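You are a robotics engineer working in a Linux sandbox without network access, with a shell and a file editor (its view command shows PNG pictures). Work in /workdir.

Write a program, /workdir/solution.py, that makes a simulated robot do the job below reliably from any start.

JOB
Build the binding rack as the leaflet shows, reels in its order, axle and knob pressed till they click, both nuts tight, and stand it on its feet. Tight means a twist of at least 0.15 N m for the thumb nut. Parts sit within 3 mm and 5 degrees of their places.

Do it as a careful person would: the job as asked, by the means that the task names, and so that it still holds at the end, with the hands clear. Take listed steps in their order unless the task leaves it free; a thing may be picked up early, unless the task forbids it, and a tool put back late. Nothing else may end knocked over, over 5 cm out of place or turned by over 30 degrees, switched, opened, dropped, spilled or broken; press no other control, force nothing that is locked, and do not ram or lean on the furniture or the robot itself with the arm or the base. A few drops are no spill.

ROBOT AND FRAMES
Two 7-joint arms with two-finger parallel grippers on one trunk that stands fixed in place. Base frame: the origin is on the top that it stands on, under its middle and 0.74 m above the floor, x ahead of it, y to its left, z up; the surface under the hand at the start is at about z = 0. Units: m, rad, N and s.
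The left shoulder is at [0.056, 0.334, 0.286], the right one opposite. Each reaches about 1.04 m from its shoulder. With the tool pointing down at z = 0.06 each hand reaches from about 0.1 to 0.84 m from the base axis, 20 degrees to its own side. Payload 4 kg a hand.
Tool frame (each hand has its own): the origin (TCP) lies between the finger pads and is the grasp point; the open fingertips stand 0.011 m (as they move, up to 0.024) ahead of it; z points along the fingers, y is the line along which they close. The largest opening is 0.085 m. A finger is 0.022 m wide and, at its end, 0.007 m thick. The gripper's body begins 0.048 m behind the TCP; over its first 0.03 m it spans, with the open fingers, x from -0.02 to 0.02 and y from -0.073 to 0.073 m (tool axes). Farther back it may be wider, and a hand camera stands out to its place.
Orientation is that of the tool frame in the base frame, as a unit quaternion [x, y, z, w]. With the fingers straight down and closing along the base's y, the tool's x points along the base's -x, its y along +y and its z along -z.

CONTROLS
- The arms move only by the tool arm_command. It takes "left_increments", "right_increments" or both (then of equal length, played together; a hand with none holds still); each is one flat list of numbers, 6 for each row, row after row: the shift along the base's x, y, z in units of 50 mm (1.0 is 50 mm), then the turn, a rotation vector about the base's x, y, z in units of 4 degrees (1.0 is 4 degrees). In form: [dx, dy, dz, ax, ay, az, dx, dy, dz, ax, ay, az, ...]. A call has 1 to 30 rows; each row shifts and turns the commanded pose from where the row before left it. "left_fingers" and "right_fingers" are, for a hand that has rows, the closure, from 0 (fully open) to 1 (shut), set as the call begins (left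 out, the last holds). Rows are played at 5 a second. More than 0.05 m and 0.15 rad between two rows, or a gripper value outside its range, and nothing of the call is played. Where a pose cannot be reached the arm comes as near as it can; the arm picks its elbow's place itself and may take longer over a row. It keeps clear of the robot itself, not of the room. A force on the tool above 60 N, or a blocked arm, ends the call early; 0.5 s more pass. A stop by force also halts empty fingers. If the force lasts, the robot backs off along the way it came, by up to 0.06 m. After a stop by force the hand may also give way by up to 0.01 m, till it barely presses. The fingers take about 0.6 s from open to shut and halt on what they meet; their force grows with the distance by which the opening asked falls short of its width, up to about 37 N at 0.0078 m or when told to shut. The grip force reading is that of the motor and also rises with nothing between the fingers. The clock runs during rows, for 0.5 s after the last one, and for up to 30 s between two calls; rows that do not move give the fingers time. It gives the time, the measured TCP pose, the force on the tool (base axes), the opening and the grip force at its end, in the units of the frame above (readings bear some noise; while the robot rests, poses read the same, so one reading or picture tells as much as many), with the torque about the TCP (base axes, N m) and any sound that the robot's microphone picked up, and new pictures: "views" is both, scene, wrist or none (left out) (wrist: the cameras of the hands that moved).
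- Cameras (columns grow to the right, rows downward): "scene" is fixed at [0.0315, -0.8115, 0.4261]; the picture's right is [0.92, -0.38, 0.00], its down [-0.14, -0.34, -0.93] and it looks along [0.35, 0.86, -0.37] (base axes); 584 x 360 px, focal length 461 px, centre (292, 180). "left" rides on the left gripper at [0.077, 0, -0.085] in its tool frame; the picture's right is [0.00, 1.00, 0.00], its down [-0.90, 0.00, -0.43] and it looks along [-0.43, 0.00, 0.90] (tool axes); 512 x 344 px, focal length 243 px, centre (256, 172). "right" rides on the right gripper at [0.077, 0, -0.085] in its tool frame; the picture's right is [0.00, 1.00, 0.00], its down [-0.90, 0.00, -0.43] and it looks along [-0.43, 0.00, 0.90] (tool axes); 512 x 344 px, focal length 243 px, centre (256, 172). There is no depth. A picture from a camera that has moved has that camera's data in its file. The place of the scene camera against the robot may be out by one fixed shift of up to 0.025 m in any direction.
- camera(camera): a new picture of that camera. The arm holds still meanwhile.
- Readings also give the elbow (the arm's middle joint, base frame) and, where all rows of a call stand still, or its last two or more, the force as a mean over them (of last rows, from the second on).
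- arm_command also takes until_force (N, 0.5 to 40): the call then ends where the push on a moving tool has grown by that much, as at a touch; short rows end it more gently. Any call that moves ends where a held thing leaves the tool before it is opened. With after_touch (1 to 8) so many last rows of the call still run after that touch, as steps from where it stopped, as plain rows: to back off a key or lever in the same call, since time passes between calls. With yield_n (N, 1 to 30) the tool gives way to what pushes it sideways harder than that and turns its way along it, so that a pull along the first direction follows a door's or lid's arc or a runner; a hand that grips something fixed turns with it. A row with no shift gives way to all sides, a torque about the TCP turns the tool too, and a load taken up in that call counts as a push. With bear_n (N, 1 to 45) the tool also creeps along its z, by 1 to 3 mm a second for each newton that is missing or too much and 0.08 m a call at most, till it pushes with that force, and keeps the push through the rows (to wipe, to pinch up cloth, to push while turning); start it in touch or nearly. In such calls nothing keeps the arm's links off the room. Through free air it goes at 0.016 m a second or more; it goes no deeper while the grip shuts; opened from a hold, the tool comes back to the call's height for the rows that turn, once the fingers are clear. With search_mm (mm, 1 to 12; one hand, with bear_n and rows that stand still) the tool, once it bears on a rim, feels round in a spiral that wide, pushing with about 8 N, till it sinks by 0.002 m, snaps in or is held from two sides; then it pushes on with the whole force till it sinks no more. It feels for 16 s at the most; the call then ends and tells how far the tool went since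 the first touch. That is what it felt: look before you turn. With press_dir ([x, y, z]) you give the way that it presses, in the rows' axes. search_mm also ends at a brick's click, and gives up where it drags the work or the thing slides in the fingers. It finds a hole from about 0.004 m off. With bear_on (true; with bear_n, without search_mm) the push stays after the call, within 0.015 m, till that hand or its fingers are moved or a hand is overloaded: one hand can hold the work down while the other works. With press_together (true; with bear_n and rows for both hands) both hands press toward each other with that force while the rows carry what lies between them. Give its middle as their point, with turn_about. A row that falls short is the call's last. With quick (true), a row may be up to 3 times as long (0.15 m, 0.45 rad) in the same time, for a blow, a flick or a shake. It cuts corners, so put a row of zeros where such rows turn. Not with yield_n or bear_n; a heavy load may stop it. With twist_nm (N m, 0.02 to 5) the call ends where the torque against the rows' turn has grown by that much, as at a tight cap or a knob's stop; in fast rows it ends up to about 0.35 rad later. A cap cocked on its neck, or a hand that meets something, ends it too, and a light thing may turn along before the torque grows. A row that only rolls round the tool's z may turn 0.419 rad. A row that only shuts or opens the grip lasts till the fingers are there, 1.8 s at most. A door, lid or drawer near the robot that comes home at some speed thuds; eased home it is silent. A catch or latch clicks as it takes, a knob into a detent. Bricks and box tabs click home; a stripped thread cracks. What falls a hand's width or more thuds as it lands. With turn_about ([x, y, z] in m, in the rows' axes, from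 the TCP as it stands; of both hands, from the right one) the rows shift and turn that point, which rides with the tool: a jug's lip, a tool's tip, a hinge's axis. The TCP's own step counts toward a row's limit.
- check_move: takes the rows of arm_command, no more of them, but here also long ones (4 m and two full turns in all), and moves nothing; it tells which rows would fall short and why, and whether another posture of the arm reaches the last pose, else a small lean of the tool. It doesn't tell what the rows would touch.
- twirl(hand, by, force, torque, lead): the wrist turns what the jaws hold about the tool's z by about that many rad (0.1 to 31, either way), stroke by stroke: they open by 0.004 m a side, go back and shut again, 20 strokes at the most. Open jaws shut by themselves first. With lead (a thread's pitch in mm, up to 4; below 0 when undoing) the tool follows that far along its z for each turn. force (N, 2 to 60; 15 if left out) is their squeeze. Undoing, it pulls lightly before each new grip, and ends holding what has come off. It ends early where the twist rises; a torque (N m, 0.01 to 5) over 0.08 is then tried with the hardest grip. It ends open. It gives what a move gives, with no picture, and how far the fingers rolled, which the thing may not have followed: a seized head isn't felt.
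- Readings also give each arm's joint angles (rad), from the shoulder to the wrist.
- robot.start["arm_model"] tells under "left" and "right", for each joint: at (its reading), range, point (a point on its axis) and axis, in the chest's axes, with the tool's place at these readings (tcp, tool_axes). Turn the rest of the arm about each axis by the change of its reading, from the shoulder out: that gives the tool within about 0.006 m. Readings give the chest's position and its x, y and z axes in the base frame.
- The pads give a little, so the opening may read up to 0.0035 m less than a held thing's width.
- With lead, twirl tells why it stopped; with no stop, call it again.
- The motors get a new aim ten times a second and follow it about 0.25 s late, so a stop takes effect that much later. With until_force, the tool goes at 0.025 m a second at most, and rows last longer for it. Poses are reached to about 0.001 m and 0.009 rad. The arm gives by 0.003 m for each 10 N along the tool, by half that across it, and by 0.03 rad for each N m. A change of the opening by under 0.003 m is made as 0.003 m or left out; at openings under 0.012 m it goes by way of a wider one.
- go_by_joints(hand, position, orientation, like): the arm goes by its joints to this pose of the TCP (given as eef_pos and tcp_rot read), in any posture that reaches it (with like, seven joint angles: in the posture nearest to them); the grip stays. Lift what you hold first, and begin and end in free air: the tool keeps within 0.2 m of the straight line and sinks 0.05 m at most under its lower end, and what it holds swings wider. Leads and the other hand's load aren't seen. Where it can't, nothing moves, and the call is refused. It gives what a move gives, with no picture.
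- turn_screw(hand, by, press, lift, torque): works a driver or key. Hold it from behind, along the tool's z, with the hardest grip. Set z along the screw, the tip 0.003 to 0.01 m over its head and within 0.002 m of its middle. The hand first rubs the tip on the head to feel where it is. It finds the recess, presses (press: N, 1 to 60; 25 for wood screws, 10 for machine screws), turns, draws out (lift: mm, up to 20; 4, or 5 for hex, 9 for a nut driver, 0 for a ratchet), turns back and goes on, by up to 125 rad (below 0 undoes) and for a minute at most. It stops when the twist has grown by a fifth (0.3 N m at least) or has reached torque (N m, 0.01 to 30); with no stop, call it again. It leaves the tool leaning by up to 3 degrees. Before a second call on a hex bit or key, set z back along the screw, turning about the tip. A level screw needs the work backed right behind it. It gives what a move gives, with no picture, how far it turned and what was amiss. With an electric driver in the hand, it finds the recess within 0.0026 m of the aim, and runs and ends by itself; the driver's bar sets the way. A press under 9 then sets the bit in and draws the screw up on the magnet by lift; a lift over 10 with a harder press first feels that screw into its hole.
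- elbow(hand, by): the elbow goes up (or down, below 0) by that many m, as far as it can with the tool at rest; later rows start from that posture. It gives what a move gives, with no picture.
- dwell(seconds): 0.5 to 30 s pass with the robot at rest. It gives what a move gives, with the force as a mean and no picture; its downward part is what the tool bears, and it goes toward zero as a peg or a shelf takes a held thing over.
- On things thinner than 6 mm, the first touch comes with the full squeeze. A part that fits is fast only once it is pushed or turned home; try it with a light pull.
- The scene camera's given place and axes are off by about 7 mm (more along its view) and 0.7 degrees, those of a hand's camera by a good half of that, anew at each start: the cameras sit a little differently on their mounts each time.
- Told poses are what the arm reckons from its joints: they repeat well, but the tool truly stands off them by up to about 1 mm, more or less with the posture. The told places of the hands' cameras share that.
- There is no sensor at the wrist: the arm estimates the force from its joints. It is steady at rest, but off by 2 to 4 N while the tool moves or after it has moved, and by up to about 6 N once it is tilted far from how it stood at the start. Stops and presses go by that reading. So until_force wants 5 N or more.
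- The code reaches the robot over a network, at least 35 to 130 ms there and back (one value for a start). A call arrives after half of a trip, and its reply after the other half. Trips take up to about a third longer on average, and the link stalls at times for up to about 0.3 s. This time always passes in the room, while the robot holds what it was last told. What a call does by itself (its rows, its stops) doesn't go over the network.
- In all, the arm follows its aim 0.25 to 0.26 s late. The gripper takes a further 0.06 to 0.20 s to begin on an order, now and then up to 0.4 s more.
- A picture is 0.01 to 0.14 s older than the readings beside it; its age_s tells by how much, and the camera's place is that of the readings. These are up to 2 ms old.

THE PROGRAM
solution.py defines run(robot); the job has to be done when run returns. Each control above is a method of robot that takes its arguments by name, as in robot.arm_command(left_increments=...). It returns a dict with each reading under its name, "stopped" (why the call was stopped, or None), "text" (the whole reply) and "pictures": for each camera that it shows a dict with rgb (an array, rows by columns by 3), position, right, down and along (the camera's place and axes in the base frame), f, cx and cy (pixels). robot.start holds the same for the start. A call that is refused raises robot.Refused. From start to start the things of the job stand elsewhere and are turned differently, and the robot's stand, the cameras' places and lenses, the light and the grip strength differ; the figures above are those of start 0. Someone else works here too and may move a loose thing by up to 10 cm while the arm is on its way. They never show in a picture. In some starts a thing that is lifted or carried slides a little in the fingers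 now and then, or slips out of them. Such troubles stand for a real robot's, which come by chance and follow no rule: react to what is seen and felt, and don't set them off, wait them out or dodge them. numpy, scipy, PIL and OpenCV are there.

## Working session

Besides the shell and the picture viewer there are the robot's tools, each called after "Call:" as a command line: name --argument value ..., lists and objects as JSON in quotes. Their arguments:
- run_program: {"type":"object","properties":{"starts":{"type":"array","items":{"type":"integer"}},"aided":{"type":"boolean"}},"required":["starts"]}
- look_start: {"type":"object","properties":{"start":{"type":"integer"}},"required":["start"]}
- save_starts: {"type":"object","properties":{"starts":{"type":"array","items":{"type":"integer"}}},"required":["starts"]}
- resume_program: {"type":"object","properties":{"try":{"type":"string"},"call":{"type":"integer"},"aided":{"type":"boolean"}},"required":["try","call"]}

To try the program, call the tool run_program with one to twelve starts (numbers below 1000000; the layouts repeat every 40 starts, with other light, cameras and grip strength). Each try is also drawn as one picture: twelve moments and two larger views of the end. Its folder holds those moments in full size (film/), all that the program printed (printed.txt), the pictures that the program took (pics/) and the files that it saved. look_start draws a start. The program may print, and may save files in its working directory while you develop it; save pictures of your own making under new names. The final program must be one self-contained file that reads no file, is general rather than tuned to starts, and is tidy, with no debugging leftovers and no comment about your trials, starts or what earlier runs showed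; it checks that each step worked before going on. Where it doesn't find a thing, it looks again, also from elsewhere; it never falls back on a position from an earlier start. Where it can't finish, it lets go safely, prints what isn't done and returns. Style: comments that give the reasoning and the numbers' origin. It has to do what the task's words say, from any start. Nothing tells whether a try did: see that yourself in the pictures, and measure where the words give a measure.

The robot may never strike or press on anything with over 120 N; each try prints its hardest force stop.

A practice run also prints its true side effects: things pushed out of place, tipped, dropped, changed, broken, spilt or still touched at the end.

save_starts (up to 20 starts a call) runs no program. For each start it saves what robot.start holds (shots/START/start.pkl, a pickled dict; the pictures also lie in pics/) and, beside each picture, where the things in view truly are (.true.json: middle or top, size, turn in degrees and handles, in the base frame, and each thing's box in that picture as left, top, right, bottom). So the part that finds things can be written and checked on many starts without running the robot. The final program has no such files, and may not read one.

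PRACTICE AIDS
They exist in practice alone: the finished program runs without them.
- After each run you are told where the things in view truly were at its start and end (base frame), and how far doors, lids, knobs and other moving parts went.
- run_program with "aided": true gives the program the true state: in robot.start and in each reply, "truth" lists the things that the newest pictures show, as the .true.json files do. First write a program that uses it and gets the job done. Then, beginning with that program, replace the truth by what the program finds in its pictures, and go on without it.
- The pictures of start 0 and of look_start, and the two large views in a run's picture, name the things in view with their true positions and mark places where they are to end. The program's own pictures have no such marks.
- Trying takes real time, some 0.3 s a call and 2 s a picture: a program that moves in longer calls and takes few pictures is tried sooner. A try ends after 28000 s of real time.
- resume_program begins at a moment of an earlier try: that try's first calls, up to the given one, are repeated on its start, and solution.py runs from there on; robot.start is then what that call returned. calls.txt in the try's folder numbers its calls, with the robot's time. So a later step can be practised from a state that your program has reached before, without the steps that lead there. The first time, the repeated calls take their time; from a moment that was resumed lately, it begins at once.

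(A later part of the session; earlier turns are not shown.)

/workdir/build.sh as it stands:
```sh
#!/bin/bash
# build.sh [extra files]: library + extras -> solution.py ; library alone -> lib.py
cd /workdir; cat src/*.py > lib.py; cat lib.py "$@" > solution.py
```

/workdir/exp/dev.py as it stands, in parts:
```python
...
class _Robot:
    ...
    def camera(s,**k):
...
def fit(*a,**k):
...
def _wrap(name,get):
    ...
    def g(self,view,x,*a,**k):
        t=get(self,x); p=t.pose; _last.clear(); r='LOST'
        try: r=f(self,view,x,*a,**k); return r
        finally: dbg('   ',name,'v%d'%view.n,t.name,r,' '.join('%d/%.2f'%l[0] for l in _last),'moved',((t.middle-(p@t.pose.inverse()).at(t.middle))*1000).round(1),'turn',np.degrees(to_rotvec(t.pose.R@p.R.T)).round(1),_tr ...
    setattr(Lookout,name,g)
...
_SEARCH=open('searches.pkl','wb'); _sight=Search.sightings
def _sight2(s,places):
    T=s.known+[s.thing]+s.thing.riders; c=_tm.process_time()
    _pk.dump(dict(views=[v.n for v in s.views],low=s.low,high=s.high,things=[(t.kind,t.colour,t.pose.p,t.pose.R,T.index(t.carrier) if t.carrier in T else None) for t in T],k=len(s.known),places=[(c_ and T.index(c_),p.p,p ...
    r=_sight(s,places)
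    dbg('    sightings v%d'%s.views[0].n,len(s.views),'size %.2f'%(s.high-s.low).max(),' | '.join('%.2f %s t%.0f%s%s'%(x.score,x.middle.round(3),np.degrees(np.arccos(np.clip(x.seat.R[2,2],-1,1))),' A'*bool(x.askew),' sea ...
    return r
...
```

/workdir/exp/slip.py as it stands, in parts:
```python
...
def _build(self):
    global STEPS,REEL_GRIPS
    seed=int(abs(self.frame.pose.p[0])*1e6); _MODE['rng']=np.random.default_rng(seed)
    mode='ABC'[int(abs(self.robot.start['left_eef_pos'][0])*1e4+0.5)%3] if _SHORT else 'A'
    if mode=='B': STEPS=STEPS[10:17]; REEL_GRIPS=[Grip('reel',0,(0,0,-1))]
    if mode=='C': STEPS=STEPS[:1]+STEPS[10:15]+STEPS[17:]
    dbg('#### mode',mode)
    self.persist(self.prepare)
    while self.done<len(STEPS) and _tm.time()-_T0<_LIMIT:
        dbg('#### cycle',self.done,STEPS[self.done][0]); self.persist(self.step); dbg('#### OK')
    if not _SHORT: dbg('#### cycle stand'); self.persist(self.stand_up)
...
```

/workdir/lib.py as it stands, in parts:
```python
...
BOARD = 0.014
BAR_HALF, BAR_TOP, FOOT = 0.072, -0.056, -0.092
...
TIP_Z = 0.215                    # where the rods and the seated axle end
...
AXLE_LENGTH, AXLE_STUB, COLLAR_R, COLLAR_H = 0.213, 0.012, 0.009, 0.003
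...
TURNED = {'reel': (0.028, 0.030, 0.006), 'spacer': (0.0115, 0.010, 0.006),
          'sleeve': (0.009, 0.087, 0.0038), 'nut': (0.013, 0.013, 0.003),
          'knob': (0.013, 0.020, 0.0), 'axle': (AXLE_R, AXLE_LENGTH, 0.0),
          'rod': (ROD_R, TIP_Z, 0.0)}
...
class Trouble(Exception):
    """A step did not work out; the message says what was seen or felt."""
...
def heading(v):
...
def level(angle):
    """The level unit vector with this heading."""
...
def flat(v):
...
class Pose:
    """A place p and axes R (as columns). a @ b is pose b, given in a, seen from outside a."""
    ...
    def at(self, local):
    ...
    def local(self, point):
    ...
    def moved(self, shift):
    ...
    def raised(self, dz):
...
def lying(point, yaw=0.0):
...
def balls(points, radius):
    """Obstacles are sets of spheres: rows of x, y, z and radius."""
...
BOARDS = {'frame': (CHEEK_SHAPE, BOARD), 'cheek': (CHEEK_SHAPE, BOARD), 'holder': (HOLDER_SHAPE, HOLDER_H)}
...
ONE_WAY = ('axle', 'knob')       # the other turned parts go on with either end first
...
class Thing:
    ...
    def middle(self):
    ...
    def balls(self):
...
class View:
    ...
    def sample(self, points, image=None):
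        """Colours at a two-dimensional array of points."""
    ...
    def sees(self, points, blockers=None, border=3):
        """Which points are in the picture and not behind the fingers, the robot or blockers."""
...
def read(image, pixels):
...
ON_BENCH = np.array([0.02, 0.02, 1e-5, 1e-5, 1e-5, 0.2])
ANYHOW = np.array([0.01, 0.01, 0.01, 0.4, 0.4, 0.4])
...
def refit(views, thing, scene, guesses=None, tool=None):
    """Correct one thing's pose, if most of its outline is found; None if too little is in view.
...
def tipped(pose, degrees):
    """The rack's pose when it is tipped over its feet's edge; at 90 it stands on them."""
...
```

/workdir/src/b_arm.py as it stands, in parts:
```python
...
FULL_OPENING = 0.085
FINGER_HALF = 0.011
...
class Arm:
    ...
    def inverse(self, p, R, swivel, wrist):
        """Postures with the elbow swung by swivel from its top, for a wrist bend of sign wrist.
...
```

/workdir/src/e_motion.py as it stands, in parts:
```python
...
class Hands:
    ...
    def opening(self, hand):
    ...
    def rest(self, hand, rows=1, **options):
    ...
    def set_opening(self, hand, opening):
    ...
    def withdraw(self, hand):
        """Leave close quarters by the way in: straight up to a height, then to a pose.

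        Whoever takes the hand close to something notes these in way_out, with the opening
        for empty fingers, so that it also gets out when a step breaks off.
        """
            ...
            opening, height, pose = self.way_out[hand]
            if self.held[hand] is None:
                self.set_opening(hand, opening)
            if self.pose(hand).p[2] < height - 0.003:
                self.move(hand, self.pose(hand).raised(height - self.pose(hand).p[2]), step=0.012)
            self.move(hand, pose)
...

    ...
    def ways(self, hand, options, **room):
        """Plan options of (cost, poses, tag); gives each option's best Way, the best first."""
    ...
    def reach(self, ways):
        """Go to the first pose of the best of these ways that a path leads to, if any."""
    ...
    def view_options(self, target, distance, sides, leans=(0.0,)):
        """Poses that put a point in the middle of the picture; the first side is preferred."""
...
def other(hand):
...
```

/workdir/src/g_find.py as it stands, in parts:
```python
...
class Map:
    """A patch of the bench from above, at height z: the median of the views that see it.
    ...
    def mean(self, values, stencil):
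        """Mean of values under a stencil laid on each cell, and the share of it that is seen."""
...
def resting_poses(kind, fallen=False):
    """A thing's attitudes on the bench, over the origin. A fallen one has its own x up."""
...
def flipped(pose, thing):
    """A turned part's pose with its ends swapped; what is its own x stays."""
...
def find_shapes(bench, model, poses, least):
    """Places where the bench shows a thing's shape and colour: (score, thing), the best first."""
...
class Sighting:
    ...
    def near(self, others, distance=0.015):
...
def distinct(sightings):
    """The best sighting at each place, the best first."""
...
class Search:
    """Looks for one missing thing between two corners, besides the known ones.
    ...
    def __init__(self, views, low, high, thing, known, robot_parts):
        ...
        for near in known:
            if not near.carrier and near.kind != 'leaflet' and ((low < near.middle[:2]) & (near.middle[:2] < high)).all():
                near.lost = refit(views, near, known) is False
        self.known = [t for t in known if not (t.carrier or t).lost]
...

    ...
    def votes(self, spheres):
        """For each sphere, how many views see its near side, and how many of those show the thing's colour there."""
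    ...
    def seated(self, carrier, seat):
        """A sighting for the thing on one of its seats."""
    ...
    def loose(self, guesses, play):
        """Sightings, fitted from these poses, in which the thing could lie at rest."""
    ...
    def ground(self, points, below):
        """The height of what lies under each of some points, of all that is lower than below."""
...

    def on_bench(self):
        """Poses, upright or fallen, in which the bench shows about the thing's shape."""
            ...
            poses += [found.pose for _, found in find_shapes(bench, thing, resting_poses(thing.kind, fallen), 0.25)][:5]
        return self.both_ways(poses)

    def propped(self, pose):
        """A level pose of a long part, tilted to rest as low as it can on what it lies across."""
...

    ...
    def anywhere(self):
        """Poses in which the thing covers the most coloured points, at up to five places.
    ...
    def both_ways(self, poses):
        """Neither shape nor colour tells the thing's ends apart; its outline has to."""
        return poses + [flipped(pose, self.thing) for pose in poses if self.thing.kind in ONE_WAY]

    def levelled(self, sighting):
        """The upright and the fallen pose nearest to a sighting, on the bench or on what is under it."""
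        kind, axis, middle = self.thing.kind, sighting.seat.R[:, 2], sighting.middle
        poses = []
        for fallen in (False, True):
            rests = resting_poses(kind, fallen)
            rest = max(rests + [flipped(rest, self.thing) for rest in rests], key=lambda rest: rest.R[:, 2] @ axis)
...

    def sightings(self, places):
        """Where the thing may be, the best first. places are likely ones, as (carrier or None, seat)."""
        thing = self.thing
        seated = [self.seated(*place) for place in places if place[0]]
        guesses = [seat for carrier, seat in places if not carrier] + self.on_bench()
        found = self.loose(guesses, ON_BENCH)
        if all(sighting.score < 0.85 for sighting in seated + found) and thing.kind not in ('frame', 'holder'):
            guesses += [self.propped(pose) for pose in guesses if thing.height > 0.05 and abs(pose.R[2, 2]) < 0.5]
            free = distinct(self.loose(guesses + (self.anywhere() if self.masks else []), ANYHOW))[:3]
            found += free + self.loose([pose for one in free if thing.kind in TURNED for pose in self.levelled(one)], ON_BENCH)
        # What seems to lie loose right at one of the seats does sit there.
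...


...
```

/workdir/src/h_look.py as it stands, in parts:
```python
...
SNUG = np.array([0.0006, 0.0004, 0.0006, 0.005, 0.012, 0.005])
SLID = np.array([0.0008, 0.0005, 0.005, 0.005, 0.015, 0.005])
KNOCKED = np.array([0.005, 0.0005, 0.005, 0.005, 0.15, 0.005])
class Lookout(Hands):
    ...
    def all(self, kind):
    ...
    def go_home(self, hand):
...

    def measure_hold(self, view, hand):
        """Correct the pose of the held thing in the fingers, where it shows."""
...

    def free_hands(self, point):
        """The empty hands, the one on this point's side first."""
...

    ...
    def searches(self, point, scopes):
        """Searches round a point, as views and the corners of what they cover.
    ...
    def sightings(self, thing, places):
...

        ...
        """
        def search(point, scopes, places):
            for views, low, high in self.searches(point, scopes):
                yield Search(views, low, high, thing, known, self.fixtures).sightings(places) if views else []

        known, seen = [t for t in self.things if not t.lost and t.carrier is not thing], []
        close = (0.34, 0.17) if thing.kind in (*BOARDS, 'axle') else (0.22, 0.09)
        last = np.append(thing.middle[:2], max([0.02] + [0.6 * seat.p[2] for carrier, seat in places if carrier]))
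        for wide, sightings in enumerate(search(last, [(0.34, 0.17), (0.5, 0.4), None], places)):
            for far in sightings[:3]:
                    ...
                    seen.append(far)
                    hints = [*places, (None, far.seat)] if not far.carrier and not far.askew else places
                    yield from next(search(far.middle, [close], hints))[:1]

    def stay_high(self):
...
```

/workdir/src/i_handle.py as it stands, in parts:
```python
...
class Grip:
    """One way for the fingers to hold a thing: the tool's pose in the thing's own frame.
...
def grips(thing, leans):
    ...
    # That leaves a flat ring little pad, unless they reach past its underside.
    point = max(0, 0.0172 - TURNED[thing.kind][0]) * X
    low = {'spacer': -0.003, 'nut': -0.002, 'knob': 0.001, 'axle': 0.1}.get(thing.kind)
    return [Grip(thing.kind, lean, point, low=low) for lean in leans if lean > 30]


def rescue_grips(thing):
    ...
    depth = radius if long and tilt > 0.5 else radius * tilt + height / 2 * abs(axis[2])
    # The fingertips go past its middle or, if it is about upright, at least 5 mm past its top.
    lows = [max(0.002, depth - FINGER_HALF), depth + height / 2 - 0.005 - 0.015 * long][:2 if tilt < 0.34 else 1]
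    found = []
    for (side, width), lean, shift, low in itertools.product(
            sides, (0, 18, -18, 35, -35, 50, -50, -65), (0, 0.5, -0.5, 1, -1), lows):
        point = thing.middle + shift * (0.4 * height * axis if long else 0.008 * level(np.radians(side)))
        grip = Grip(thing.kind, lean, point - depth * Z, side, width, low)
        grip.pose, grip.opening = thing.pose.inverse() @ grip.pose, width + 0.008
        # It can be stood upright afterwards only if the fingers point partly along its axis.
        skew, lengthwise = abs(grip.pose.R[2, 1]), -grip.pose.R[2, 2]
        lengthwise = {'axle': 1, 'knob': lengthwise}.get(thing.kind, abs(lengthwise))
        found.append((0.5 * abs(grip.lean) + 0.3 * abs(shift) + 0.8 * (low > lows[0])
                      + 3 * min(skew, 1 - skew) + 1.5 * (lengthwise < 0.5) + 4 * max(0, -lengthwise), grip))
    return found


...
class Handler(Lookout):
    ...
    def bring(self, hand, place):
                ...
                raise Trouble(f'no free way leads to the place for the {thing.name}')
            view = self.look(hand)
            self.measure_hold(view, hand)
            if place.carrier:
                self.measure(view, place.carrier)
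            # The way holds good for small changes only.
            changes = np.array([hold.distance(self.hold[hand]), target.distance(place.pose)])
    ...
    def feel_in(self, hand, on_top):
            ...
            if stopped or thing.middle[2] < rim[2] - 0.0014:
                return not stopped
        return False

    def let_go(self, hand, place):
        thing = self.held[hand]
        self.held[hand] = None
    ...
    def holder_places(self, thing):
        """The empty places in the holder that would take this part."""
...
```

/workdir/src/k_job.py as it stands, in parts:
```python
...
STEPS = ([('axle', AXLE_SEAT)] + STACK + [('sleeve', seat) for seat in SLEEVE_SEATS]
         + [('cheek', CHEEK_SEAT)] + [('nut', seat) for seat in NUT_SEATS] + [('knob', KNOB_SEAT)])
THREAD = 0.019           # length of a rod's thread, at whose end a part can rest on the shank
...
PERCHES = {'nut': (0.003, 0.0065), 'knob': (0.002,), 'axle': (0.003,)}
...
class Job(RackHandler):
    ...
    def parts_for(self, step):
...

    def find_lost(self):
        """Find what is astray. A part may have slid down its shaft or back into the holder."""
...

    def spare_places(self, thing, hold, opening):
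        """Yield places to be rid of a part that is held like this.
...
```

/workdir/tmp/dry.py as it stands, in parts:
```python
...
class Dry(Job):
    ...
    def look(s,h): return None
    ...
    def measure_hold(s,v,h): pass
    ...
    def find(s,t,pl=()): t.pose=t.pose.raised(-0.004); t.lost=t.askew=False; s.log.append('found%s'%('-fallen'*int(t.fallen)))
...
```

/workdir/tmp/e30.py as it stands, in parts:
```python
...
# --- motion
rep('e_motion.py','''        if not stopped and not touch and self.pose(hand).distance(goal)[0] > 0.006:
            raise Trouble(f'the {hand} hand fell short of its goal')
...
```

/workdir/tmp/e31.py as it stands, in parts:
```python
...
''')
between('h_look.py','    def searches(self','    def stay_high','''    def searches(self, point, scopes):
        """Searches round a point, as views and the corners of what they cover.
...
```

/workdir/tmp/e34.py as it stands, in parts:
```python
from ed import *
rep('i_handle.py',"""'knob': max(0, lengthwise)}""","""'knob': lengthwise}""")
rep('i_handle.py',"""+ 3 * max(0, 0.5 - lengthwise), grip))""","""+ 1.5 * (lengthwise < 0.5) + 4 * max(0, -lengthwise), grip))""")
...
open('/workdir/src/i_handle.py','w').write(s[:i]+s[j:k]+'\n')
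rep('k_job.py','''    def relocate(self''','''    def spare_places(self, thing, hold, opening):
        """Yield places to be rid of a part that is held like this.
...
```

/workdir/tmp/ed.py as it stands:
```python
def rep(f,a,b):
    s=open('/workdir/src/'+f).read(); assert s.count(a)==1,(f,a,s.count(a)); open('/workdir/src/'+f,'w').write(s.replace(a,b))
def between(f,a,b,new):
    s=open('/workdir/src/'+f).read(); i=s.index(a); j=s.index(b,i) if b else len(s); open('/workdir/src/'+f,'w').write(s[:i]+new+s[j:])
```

```bash
cd /workdir/tmp && cat > e2.py <<'E'
from ed import *
between('g_find.py',"    def rate(self, play, reaches):","    def seated(self",
'''    def slide_to_collar(self):
        """Shift the fallen axle along itself to where a brass band crosses it; gives how plain that is, from 0 to 1."""
        pose, shifts, marks = self.thing.pose, np.arange(-0.03, 0.0305, 0.001), []
        for view in self.views:
            rim = [COLLAR_R * level(heading(pose.local(view.camera.p)) + a) for a in np.linspace(-0.5, 0.5, 5)]
            points = pose.at(np.outer(shifts + AXLE_STUB + COLLAR_H / 2, Z)[:, None] + rim)
            colours = np.log(view.sample(points).clip(10))
            # The band differs from the shaft 5 mm to either side, and has less blue against its green.
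            steps = colours[5:-5] - np.array([colours[:-10], colours[10:]])
            mark = (np.linalg.norm(steps, axis=3) + 2 * (steps[..., 1] - steps[..., 2])).min(0)
            marks.append((mark * view.sees(points[5:-5], self.cloud)).mean(1))
        # In the two views that show it best, a collar comes to 0.5 or more and a bare end to under 0.3.
        marks = np.sort(marks, axis=0)[-2:].mean(0)
        self.thing.pose = pose @ Pose(shifts[5 + marks.argmax()] * Z)
        return np.interp(marks.max(), (0.2, 0.5), (0, 1))

    def rate(self, play, reaches):
        """Fit the thing from where it is; gives how well its outline and colour show there, from 0 to 1."""
        thing, score = self.thing, 1.0
        if thing.kind == 'axle' and thing.fallen:
            fit(self.views, [thing], self.known, play, reaches=reaches)
            score, reaches = 0.7 + 0.3 * self.slide_to_collar(), (3, 2)
        count, share = fit(self.views, [thing], self.known + thing.riders, play, reaches=reaches)[0]
        if self.masks:
            seen, coloured = self.votes(thing.balls())
            score *= 0.5 + min(coloured.sum() / max(seen.sum(), 1), 0.5)
        return score * share * min(count / 20, 1)

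''')
E
python e2.py && cd .. && ./build.sh exp/dev.py && (timeout 570 ./py tmp/sr.py axle runs/029_start{13,17,18,19} > tmp/o1.txt 2>&1 & timeout 570 ./py tmp/sr.py axle runs/029_start{25,27,21} > tmp/o2.txt 2>&1; wait; cat tmp/o1.txt tmp/o2.txt | cut -c10- | sed 's/axle size//')
```

```text
13 v201  0.34 ([0.393, 0.23, 0.021], 90) -> 0.75 [ 0. -2.  1.] t90 A | 0.59 [ 20. -13.   3.] t91 A | 0.47 [-47.  24.   1.] t90 A cpu 5.8
13 v210  0.34 ([0.393, 0.23, 0.021], 90) -> 0.79 [-0. -2.  3.] t89 A | 0.49 [ 20. -13.   3.] t91 A cpu 4.7
13 v219  0.34 ([0.393, 0.23, 0.021], 90) -> 0.77 [ 0. -2.  3.] t89 A cpu 5.1
13 v294  0.34 ([0.393, 0.23, 0.021], 90) -> 0.78 [ 2. -3.  3.] t91 A | 0.45 [-18.   8.   0.] t91 A cpu 5.7
13 v303  0.34 ([0.393, 0.23, 0.021], 90) -> 0.71 [ 1. -3.  1.] t90 A | 0.48 [-43.  22.   0.] t91 A | 0.47 [ 16. -11.   1.] t90 A cpu 5.8
17 v56  0.34 ([0.379, -0.215, 0.018], 97) -> 0.72 [-0.  4.  3.] t97 A cpu 3.9
17 v65  0.34 ([0.379, -0.215, 0.018], 97) -> 0.77 [-1.  2.  3.] t97 A | 0.46 [ 8. 37.  4.] t91 A cpu 4.9
17 v91  0.34 ([0.455, -0.079, 0.007], 91) -> 0.73 [-2.  1.  0.] t91 cpu 4.7
17 v100  0.34 ([0.455, -0.079, 0.007], 91) -> 0.76 [-3.  1.  0.] t90 cpu 5.9
17 v146  0.34 ([0.28, 0.001, 0.007], 91) -> 0.70 [-1. -1.  0.] t91 cpu 5.0
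17 v157  0.34 ([0.28, 0.001, 0.007], 91) -> 0.79 [-1. -1.  0.] t91 cpu 3.9
17 v294  0.34 ([0.442, -0.183, 0.014], 95) -> 0.64 [-2.  2.  4.] t94 A cpu 5.2
17 v303  0.34 ([0.442, -0.183, 0.014], 95) -> 0.76 [-1.  0.  4.] t96 A | 0.45 [ 12. -18.   0.] t85 A cpu 6.9
17 v333  0.34 ([0.442, -0.183, 0.014], 95) -> 0.68 [-1.  1.  5.] t95 A cpu 5.4
17 v342  0.34 ([0.442, -0.183, 0.014], 95) -> 0.68 [-2.  4.  9.] t96 A cpu 5.4
17 v351  0.80 ([0.442, -0.183, 0.014], 95) -> 0.74 [-1.  0.  4.] t96 A | 0.51 [-320.  202.   58.] t130 A | 0.47 [ 9. -9.  9.] t90 A cpu 7.1
17 v360  0.34 ([0.442, -0.183, 0.014], 95) ->  cpu 1.0
17 v370  0.34 ([0.442, -0.183, 0.014], 95) ->  cpu 5.1
18 v48  0.34 ([0.508, 0.538, 0.016], 96) -> 0.53 [1. 1. 2.] t97 A cpu 6.6
18 v57  0.34 ([0.508, 0.538, 0.016], 96) -> 0.47 [-0. -3.  5.] t98 A cpu 5.5
18 v350  0.34 ([0.508, 0.538, 0.016], 96) ->  cpu 4.1
18 v359  0.34 ([0.508, 0.538, 0.016], 96) ->  cpu 4.5
19 v47  0.34 ([0.252, 0.425, 0.007], 91) -> 0.67 [4. 1. 1.] t91 | 0.55 [ 18. -53.   0.] t89 cpu 4.6
19 v56  0.34 ([0.252, 0.425, 0.007], 91) ->  cpu 5.1
19 v300  0.34 ([0.251, 0.425, 0.007], 91) ->  cpu 5.5
19 v309  0.34 ([0.251, 0.425, 0.007], 91) -> 0.66 [-4. -1. -0.] t91 cpu 6.0
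25 v50  0.34 ([0.463, 0.317, 0.11], 0) -> 0.75 [-1.  0.  1.] t0 seat cpu 4.9
25 v59  0.34 ([0.463, 0.317, 0.11], 0) -> 0.72 [-1.  0.  1.] t0 seat cpu 4.7
27 v46  0.34 ([0.422, 0.254, 0.107], 0) -> 0.69 [-0.  1. -1.] t0 cpu 5.7
27 v55  0.34 ([0.422, 0.254, 0.107], 0) -> 0.63 [-1.  0. -1.] t0 | 0.46 [-0.  0. 23.] t179 A cpu 5.4
27 v64  0.34 ([0.422, 0.254, 0.107], 0) -> 0.74 [-1.  1. -1.] t0 | 0.50 [-1.  1. 33.] t180 A cpu 5.4
27 v73  0.80 ([0.422, 0.254, 0.107], 0) -> 0.71 [-0.  1. -1.] t0 cpu 7.1
27 v82  0.34 ([0.422, 0.254, 0.107], 0) -> 0.87 [-1.  0. -1.] t0 cpu 3.3
27 v91  0.34 ([0.422, 0.254, 0.107], 0) -> 0.77 [-1.  1. -1.] t0 cpu 3.5
27 v102  1.17 ([0.422, 0.254, 0.107], 0) ->  cpu 12.2
27 v127  0.34 ([0.422, 0.254, 0.107], 0) -> 0.62 [-1.  1. -1.] t0 cpu 5.9
27 v138  0.34 ([0.422, 0.254, 0.107], 0) ->  cpu 2.8
27 v155  0.34 ([0.422, 0.254, 0.107], 0) -> 0.67 [-1.  1. -1.] t0 cpu 5.8
27 v457  0.34 ([0.479, 0.197, 0.026], 86) ->  cpu 5.3
27 v466  0.34 ([0.479, 0.197, 0.026], 86) -> 0.56 [-2. -0. -2.] t89 A cpu 5.3
27 v475  0.34 ([0.479, 0.197, 0.026], 86) ->  cpu 5.8
27 v484  0.78 ([0.479, 0.197, 0.026], 86) ->  cpu 7.0
27 v494  0.34 ([0.479, 0.197, 0.026], 86) ->  cpu 4.9
21 v46  0.34 ([0.472, 0.494, 0.007], 91) -> 0.72 [-2. -1.  0.] t89 | 0.47 [  2. -18.   3.] t93 A cpu 6.0
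21 v55  0.34 ([0.472, 0.494, 0.007], 91) -> 0.80 [-2. -1.  0.] t89 cpu 4.8
21 v81  0.34 ([0.506, 0.425, 0.007], 91) -> 0.78 [-2. -1.  0.] t91 cpu 6.6
21 v90  0.34 ([0.506, 0.425, 0.007], 91) -> 0.76 [-2. -1.  0.] t90 cpu 7.4
21 v117  0.34 ([0.507, 0.41, 0.007], 91) -> 0.75 [-2. -1.  0.] t89 cpu 7.2
21 v126  0.34 ([0.507, 0.41, 0.007], 91) -> 0.74 [-2. -1.  0.] t90 cpu 7.2
21 v151  0.34 ([0.508, 0.393, 0.007], 91) -> 0.78 [-2. -1.  0.] t89 | 0.60 [ 10. -32.   7.] t92 A | 0.53 [-1. 17. 17.] t102 A cpu 6.8
21 v160  0.34 ([0.508, 0.393, 0.007], 91) -> 0.79 [-2. -1.  0.] t91 | 0.60 [ 10. -33.   6.] t92 A cpu 7.5
21 v185  0.34 ([0.511, 0.375, 0.007], 91) -> 0.80 [-2. -1.  0.] t89 | 0.60 [ 8. -5. 20.] t94 A cpu 6.8
21 v194  0.34 ([0.511, 0.375, 0.007], 91) -> 0.79 [-2. -0.  0.] t90 | 0.57 [ 7. -7. 18.] t94 A | 0.48 [-23.  63.  -0.] t91 cpu 7.4
21 v235  0.34 ([0.319, 0.049, 0.007], 91) -> 0.74 [-1.  1.  0.] t91 cpu 5.0
21 v244  0.34 ([0.319, 0.049, 0.007], 91) -> 0.73 [-1.  1.  0.] t90 cpu 5.7
21 v263  0.34 ([0.319, 0.049, 0.007], 91) -> 0.76 [-1.  0.  0.] t91 cpu 4.3
21 v272  0.34 ([0.319, 0.049, 0.007], 91) -> 0.73 [-1.  1.  0.] t91 cpu 5.4
21 v281  0.80 ([0.319, 0.049, 0.007], 91) -> 0.85 [-1.  1.  0.] t91 | 0.47 [-30. -16.   0.] t89 cpu 7.8
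21 v290  0.34 ([0.319, 0.049, 0.007], 91) ->  cpu 4.7
21 v299  0.34 ([0.319, 0.049, 0.007], 91) -> 0.79 [-1.  1.  0.] t91 cpu 5.8
21 v318  0.34 ([0.319, 0.049, 0.007], 91) -> 0.75 [-1.  0.  0.] t91 cpu 4.6
21 v327  0.34 ([0.319, 0.049, 0.007], 91) -> 0.75 [-1.  1.  0.] t91 cpu 5.5
21 v336  0.80 ([0.319, 0.049, 0.007], 91) -> 0.80 [-1.  1.  0.] t91 | 0.48 [-14.  -7.   1.] t91 cpu 8.2
21 v345  0.34 ([0.319, 0.049, 0.007], 91) ->  cpu 4.9
21 v356  1.17 ([0.319, 0.049, 0.007], 91) -> 0.67 [-1.  1.  0.] t91 cpu 14.0
21 v382  0.34 ([0.319, 0.049, 0.007], 91) -> 0.54 [ 332. -214.    0.] t91 cpu 3.2
```

```bash
cd /workdir/tmp && cat > e3.py <<'E'
from ed import *
between('g_find.py',"    def on_bench(self):","    def propped(self",
'''    def rested(self, pose, fallen):
        """The upright or fallen attitude that is nearest to a pose, on the bench under its middle."""
        thing, rests = self.thing, resting_poses(self.thing.kind, fallen)
        rests += [flipped(rest, thing) for rest in rests if thing.kind != 'axle']
        return max(rests, key=lambda rest: rest.R[:, 2] @ pose.R[:, 2]).moved(flat(pose.at(thing.height / 2 * Z)))

    def on_bench(self):
        """Poses, upright or fallen, in which the bench shows about the thing's shape."""
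        thing, poses = self.thing, []
        bench = Map(self.views, self.low, self.high, min(TURNED.get(thing.kind, [BOARD])[0], 0.015), self.known)
        for fallen in {'axle': [True]}.get(thing.kind, [False] + [True] * (thing.kind in TURNED)):
            for _, found in find_shapes(bench, thing, resting_poses(thing.kind, fallen), 0.25)[:5]:
                # Its shape does not tell its ends apart; its outline does.
                poses.append(found.pose)
                if thing.kind in ONE_WAY:
                    poses.append(self.rested(flipped(found.pose, thing), fallen))
        return poses

''')
between('g_find.py',"        return self.both_ways(poses)","    def sightings(self",
'''        return poses + [flipped(pose, self.thing) for pose in poses if self.thing.kind in ONE_WAY]

    def levelled(self, sighting):
        """The upright and the fallen pose nearest to a sighting, on the bench or on what is under it."""
        heights = {0, *self.ground(sighting.middle[None], sighting.middle[2] - 0.008)}
        return [self.rested(sighting.seat, fallen).raised(z) for fallen in (False, True) for z in heights]

''')
# hints
rep('h_look.py',"""                    hints = [*places, (None, far.seat)] if not far.carrier and not far.askew else places
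                    yield from next(search(far.middle, [close], hints))[:1]
""","""                    yield from next(search(far.middle, [close], [far] * (not far.carrier)))[:1]
""")
rep('h_look.py',"""        def search(point, scopes, places):
            for views, low, high in self.searches(point, scopes):
                yield Search(views, low, high, thing, known, self.fixtures).sightings(places) if views else []

        known, seen = [t for t in self.things if not t.lost and t.carrier is not thing], []
        close = (0.34, 0.17) if thing.kind in (*BOARDS, 'axle') else (0.22, 0.09)
""","""        def search(point, scopes, hints=()):
            for views, low, high in self.searches(point, scopes):
                known = [t for t in self.things if not t.lost and t.carrier is not thing]
                yield Search(views, low, high, thing, known, self.fixtures).sightings(places, hints) if views else []

        close, seen = (0.34, 0.17) if thing.kind in (*BOARDS, 'axle') else (0.22, 0.09), []
""")
rep('h_look.py',"[(0.34, 0.17), (0.5, 0.4), None], places)):","[(0.34, 0.17), (0.5, 0.4), None])):")
rep('g_find.py','''    def sightings(self, places):
        """Where the thing may be, the best first. places are likely ones, as (carrier or None, seat)."""
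''','''    def sightings(self, places, hints=()):
        """Where the thing may be, the best first.

        places are likely ones, as (carrier or None, seat), and hints are sightings from other views.
        """
''')
rep('g_find.py',"""        found = self.loose(guesses, ON_BENCH)
""","""        found = self.loose(guesses + [hint.seat for hint in hints if not hint.askew], ON_BENCH)
""")
rep('g_find.py',"""            free = distinct(self.loose(guesses + (self.anywhere() if self.masks else []), ANYHOW))[:3]
""","""            guesses += [hint.seat for hint in hints] + (self.anywhere() if self.masks else [])
            free = distinct(self.loose(guesses, ANYHOW))[:3]
""")
# grips
rep('i_handle.py',"""    point = max(0, 0.0172 - TURNED[thing.kind][0]) * X
""","""    point = max(0, 0.0172 - resting_poses(thing.kind, True)[0].at(thing.height / 2 * Z)[2]) * X
""")
between('i_handle.py',"    # The fingertips go past its middle or,","        grip.pose, grip.opening = thing.pose",
'''    # The fingertips go past its middle or, if it is about upright, at least 5 mm past its top.
    # The axle is so thin that they had better go past its underside.
    lows = [(0, max(0.002, depth - FINGER_HALF)), (0.8, depth + height / 2 - 0.005 - 0.015 * long)]
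    if tilt > 0.34:
        lows = [(0, -0.005), (0.3, -0.0002), (0.8, 0.0013)] if thing.kind == 'axle' else lows[:1]
    found = []
    for (side, width), lean, shift, (cost, low) in itertools.product(
            sides, (0, 18, -18, 35, -35, 50, -50, -65), (0, 0.5, -0.5, 1, -1), lows):
        offset = shift * (min(0.4 * height, 0.065) * axis if long else 0.008 * level(np.radians(side)))
        grip = Grip(thing.kind, lean, thing.middle + offset - depth * Z, side, width, low)
''')
rep('i_handle.py',"""        found.append((0.5 * abs(grip.lean) + 0.3 * abs(shift) + 0.8 * (low > lows[0])
""","""        found.append((cost + 0.5 * abs(grip.lean) + 0.2 * abs(shift) + 12 * np.linalg.norm(offset)
""")
# feel_in: only a sudden sinking counts
rep('i_handle.py',"""                return not stopped
        return False
""","""                return not stopped
            # A part that creeps up in the fingers has not sunk.
            rim[2] = min(rim[2], thing.middle[2] + 0.0004)
        return False
""")
# withdraw
rep('e_motion.py',"""            if self.held[hand] is None:
                self.set_opening(hand, opening)
""","""            if self.held[hand] is None:
                squeezing = self.reading[hand + '_gripper_force'] > 10
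                self.set_opening(hand, max(opening, self.opening(hand) + 0.005 * squeezing))
""")
# side view
between('h_look.py',"    def measure_hold(self","    def free_hands",
'''    def measure_hold(self, views, hand):
        """Correct the pose of the held thing in the fingers, where it shows."""
        thing, tool = self.held[hand], self.pose(hand)
        guesses = ([(thing.pose, SNUG, 0.07)] + [(thing.pose.raised(-dz), SLID, 0.07) for dz in (0, 0.006, 0.012)]
                   + [(thing.pose, KNOCKED, 0.2 if len(views) == 1 else 0)])
        refit(views, thing, [], guesses, lying(tool.p, heading(tool.R[:, 1]) + np.pi / 2))
        self.hold[hand] = tool.inverse() @ thing.pose

    def side_views(self, hand):
        """A view of the held thing from the other hand, if that can look about along the fingers' closing."""
        helper, closing = other(hand), heading(self.pose(hand).R[:, 1])
        options = [(2 * abs(np.sin(side)) - lean, poses, None)
                   for side, lean in itertools.product(np.radians(np.arange(0, 360, 20)), (0.2, 0.5, 0.8))
                   for _, poses, _ in self.view_options(self.held[hand].middle, 0.32, [closing + side], [lean])]
        if self.held[helper] or not self.reach(self.ways(helper, options)):
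            return []
        self.set_opening(helper, FULL_OPENING)
        view = self.look(helper)
        self.go_home(helper)
        return [view]

''')
rep('i_handle.py',"""            view = self.look(hand)
            self.measure_hold(view, hand)
""","""            view = self.look(hand)
            # The hand's own camera looks along the axle, and cannot tell well if that has swung between the pads.
            swings = thing.kind == 'axle' and (thing.mishaps or hold.R[2, 2] > -0.95)
            self.measure_hold([view] + (self.side_views(hand) if swings else []), hand)
""")
between('k_job.py',"    def find_lost(self):","    def spare_places",
'''    def likely_places(self, thing):
        """Where a lost thing may well be, as (carrier or None, seat).

        The rack lies or stands; a part may have slid down its shaft or back into the holder.
        """
        if thing is self.frame:
            degrees = np.degrees(np.arccos(np.clip(thing.pose.R[2, 2], -1, 1)))
            poses = [tipped(thing.pose, end - degrees) for end in (0, 90)]
            return [(None, pose.raised(z - pose.p[2])) for pose, z in zip(poses, (0, -FOOT))]
        seats = [(place.carrier, place.seat) for place in self.holder_places(thing)]
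        if self.done < len(STEPS) and thing in self.parts_for(self.done):
            seat = STEPS[self.done][1]
            seats += [(self.frame, seat.raised(dz)) for dz in (0, *PERCHES.get(thing.kind, ()))]
            if thing.kind in ('sleeve', 'cheek'):
                seats += [(self.frame, Pose(flat(seat.p) + (TIP_Z - THREAD) * Z))]
        unmoved = [(thing.carrier, thing.seat)] if thing.carrier or thing.pose.p[2] < 0.002 else []
        return unmoved + [(carrier, seat) for carrier, seat in seats
                          if np.hypot(*(carrier.pose.at(seat.p) - thing.pose.p)[:2]) < 0.1]

    def find_lost(self):
        """Find what is astray, carriers first. One search may show that more is missing."""
        for _ in self.things:
            lost = [thing for thing in self.things if thing.lost]
            if not lost:
                return
            thing = max(lost, key=lambda thing: len(thing.riders))
            self.find(thing, self.likely_places(thing))
        raise Trouble('things keep going astray')

''')
E
python e3.py && cd .. && python - <<'E'
s=open('exp/dev.py').read()
s=s.replace("def _sight2(s,places):","def _sight2(s,places,hints=()):").replace("r=_sight(s,places)","r=_sight(s,places,hints)")
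s=s.replace("'v%d'%view.n,t.name","'v%s'%([v.n for v in view] if isinstance(view,list) else view.n),t.name")
open('exp/dev.py','w').write(s)
E
grep -n "gripper_force" mock.py runs/029_start17/calls.txt | head -3; sed -n 1,343p src/b_arm.py | grep -n "def \|class "; grep -n "measure_hold" tmp/dry.py tmp/t7.py mock.py
```

```text
8:def finger_reach(opening):
16:def box(x0, x1, y0, y1, z0, z1, pose=None):
22:def box_corners(pose, half):
26:def hand_boxes(opening):
51:class Arm:
63:    def __init__(self, start, hand):
79:    def forward(self, q):
92:    def follow(self, q, p, R, rounds=3):
103:    def inverse(self, p, R, swivel, wrist):
109:        def roll_bend_roll(M, sign):
131:    def within(self, q):
135:    def strain(q):
142:    def link_balls(self, joints):
147:    def body(self, q, opening):
158:class Room:
167:    def __init__(self, arm, things, robot_parts, corner, floor, opening, load, mates):
179:    def hand_clearance(self, p, R):
198:    def link_clearance(self, joints):
213:    def line_clearance(self, p, R):
218:    def tightness(clearance):
222:    def clearance(self, q):
226:    def postures(self, options, q_now):
257:    def path(self, q0, q1, spare=0.015):
266:        def free(a, b):
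315:def shortest_route(length):
330:def sample_lines(chains):
tmp/dry.py:7:    def measure_hold(s,v,h): pass
```

```bash
cd /workdir/tmp && cat > e4.py <<'E'
from ed import *
rep('h_look.py',"""        if self.held[helper] or not self.reach(self.ways(helper, options)):
            return []
        self.set_opening(helper, FULL_OPENING)
""","""        self.set_opening(helper, FULL_OPENING)
        if not self.reach(self.ways(helper, options)):
            return []
""")
rep('g_find.py',"""            if not near.carrier and near.kind != 'leaflet' and ((low < near.middle[:2]) & (near.middle[:2] < high)).all():
""","""            inside = ((near.middle > (*low, 0)) & (near.middle < (*high, 0.12))).all()
            if inside and not near.carrier and near.kind != 'leaflet':
""")
E
python e4.py && cd .. && cat > exp/slipC.py <<'E'
_P_SLIP=dict(axle=1,spacer=0,reel=0,sleeve=0,cheek=0,nut=0,knob=1); _FORCE='C'
E
sed -i "s/^    if mode=='B'/    mode=globals().get('_FORCE',mode)\n    if mode=='B'/" exp/slip.py && ./build.sh exp/dev.py exp/slip.py exp/slipC.py && timeout 500 ./py tmp/dry.py 0 2>&1 | tail -5; STEPS=0 timeout 400 ./py tmp/t7.py 7 2>&1 | tail
```

```text
0 OK cpu 45 t 515 ax:l0/0.3 sp:r38/0.2 re:r38/0.4 sp:r38/0.2 re:r38/0.2 sp:r38/0.3 re:r38/0.3 sp:r38/0.4 re:r38/0.4 sp:r38/0.5 sl:l38/0.3 sl:l38/0.1 sl:l38/0.1 sl:l38/0.1 ch:l25/0.2 nu:l0/0.5 RACK:l55/0.4[3]@0.26,0.07,92 turn r 4.5 nu:l38/0.2 RACK:r55/0.3[3]@0.26,0.07,92 turn l 4.5 kn:r0/0.4 ROOM(frame RACK:l20/0.3[7]@0.26,0.07,92 17s) RACK:l68/1.2[9]@0.30,0.07,-45
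Traceback (most recent call last):
  File "/workdir/tmp/t7.py", line 3, in <module>
    for step in eval(os.environ["STEPS"]):
                ~~~~^^^^^^^^^^^^^^^^^^^^^
TypeError: 'int' object is not iterable
```

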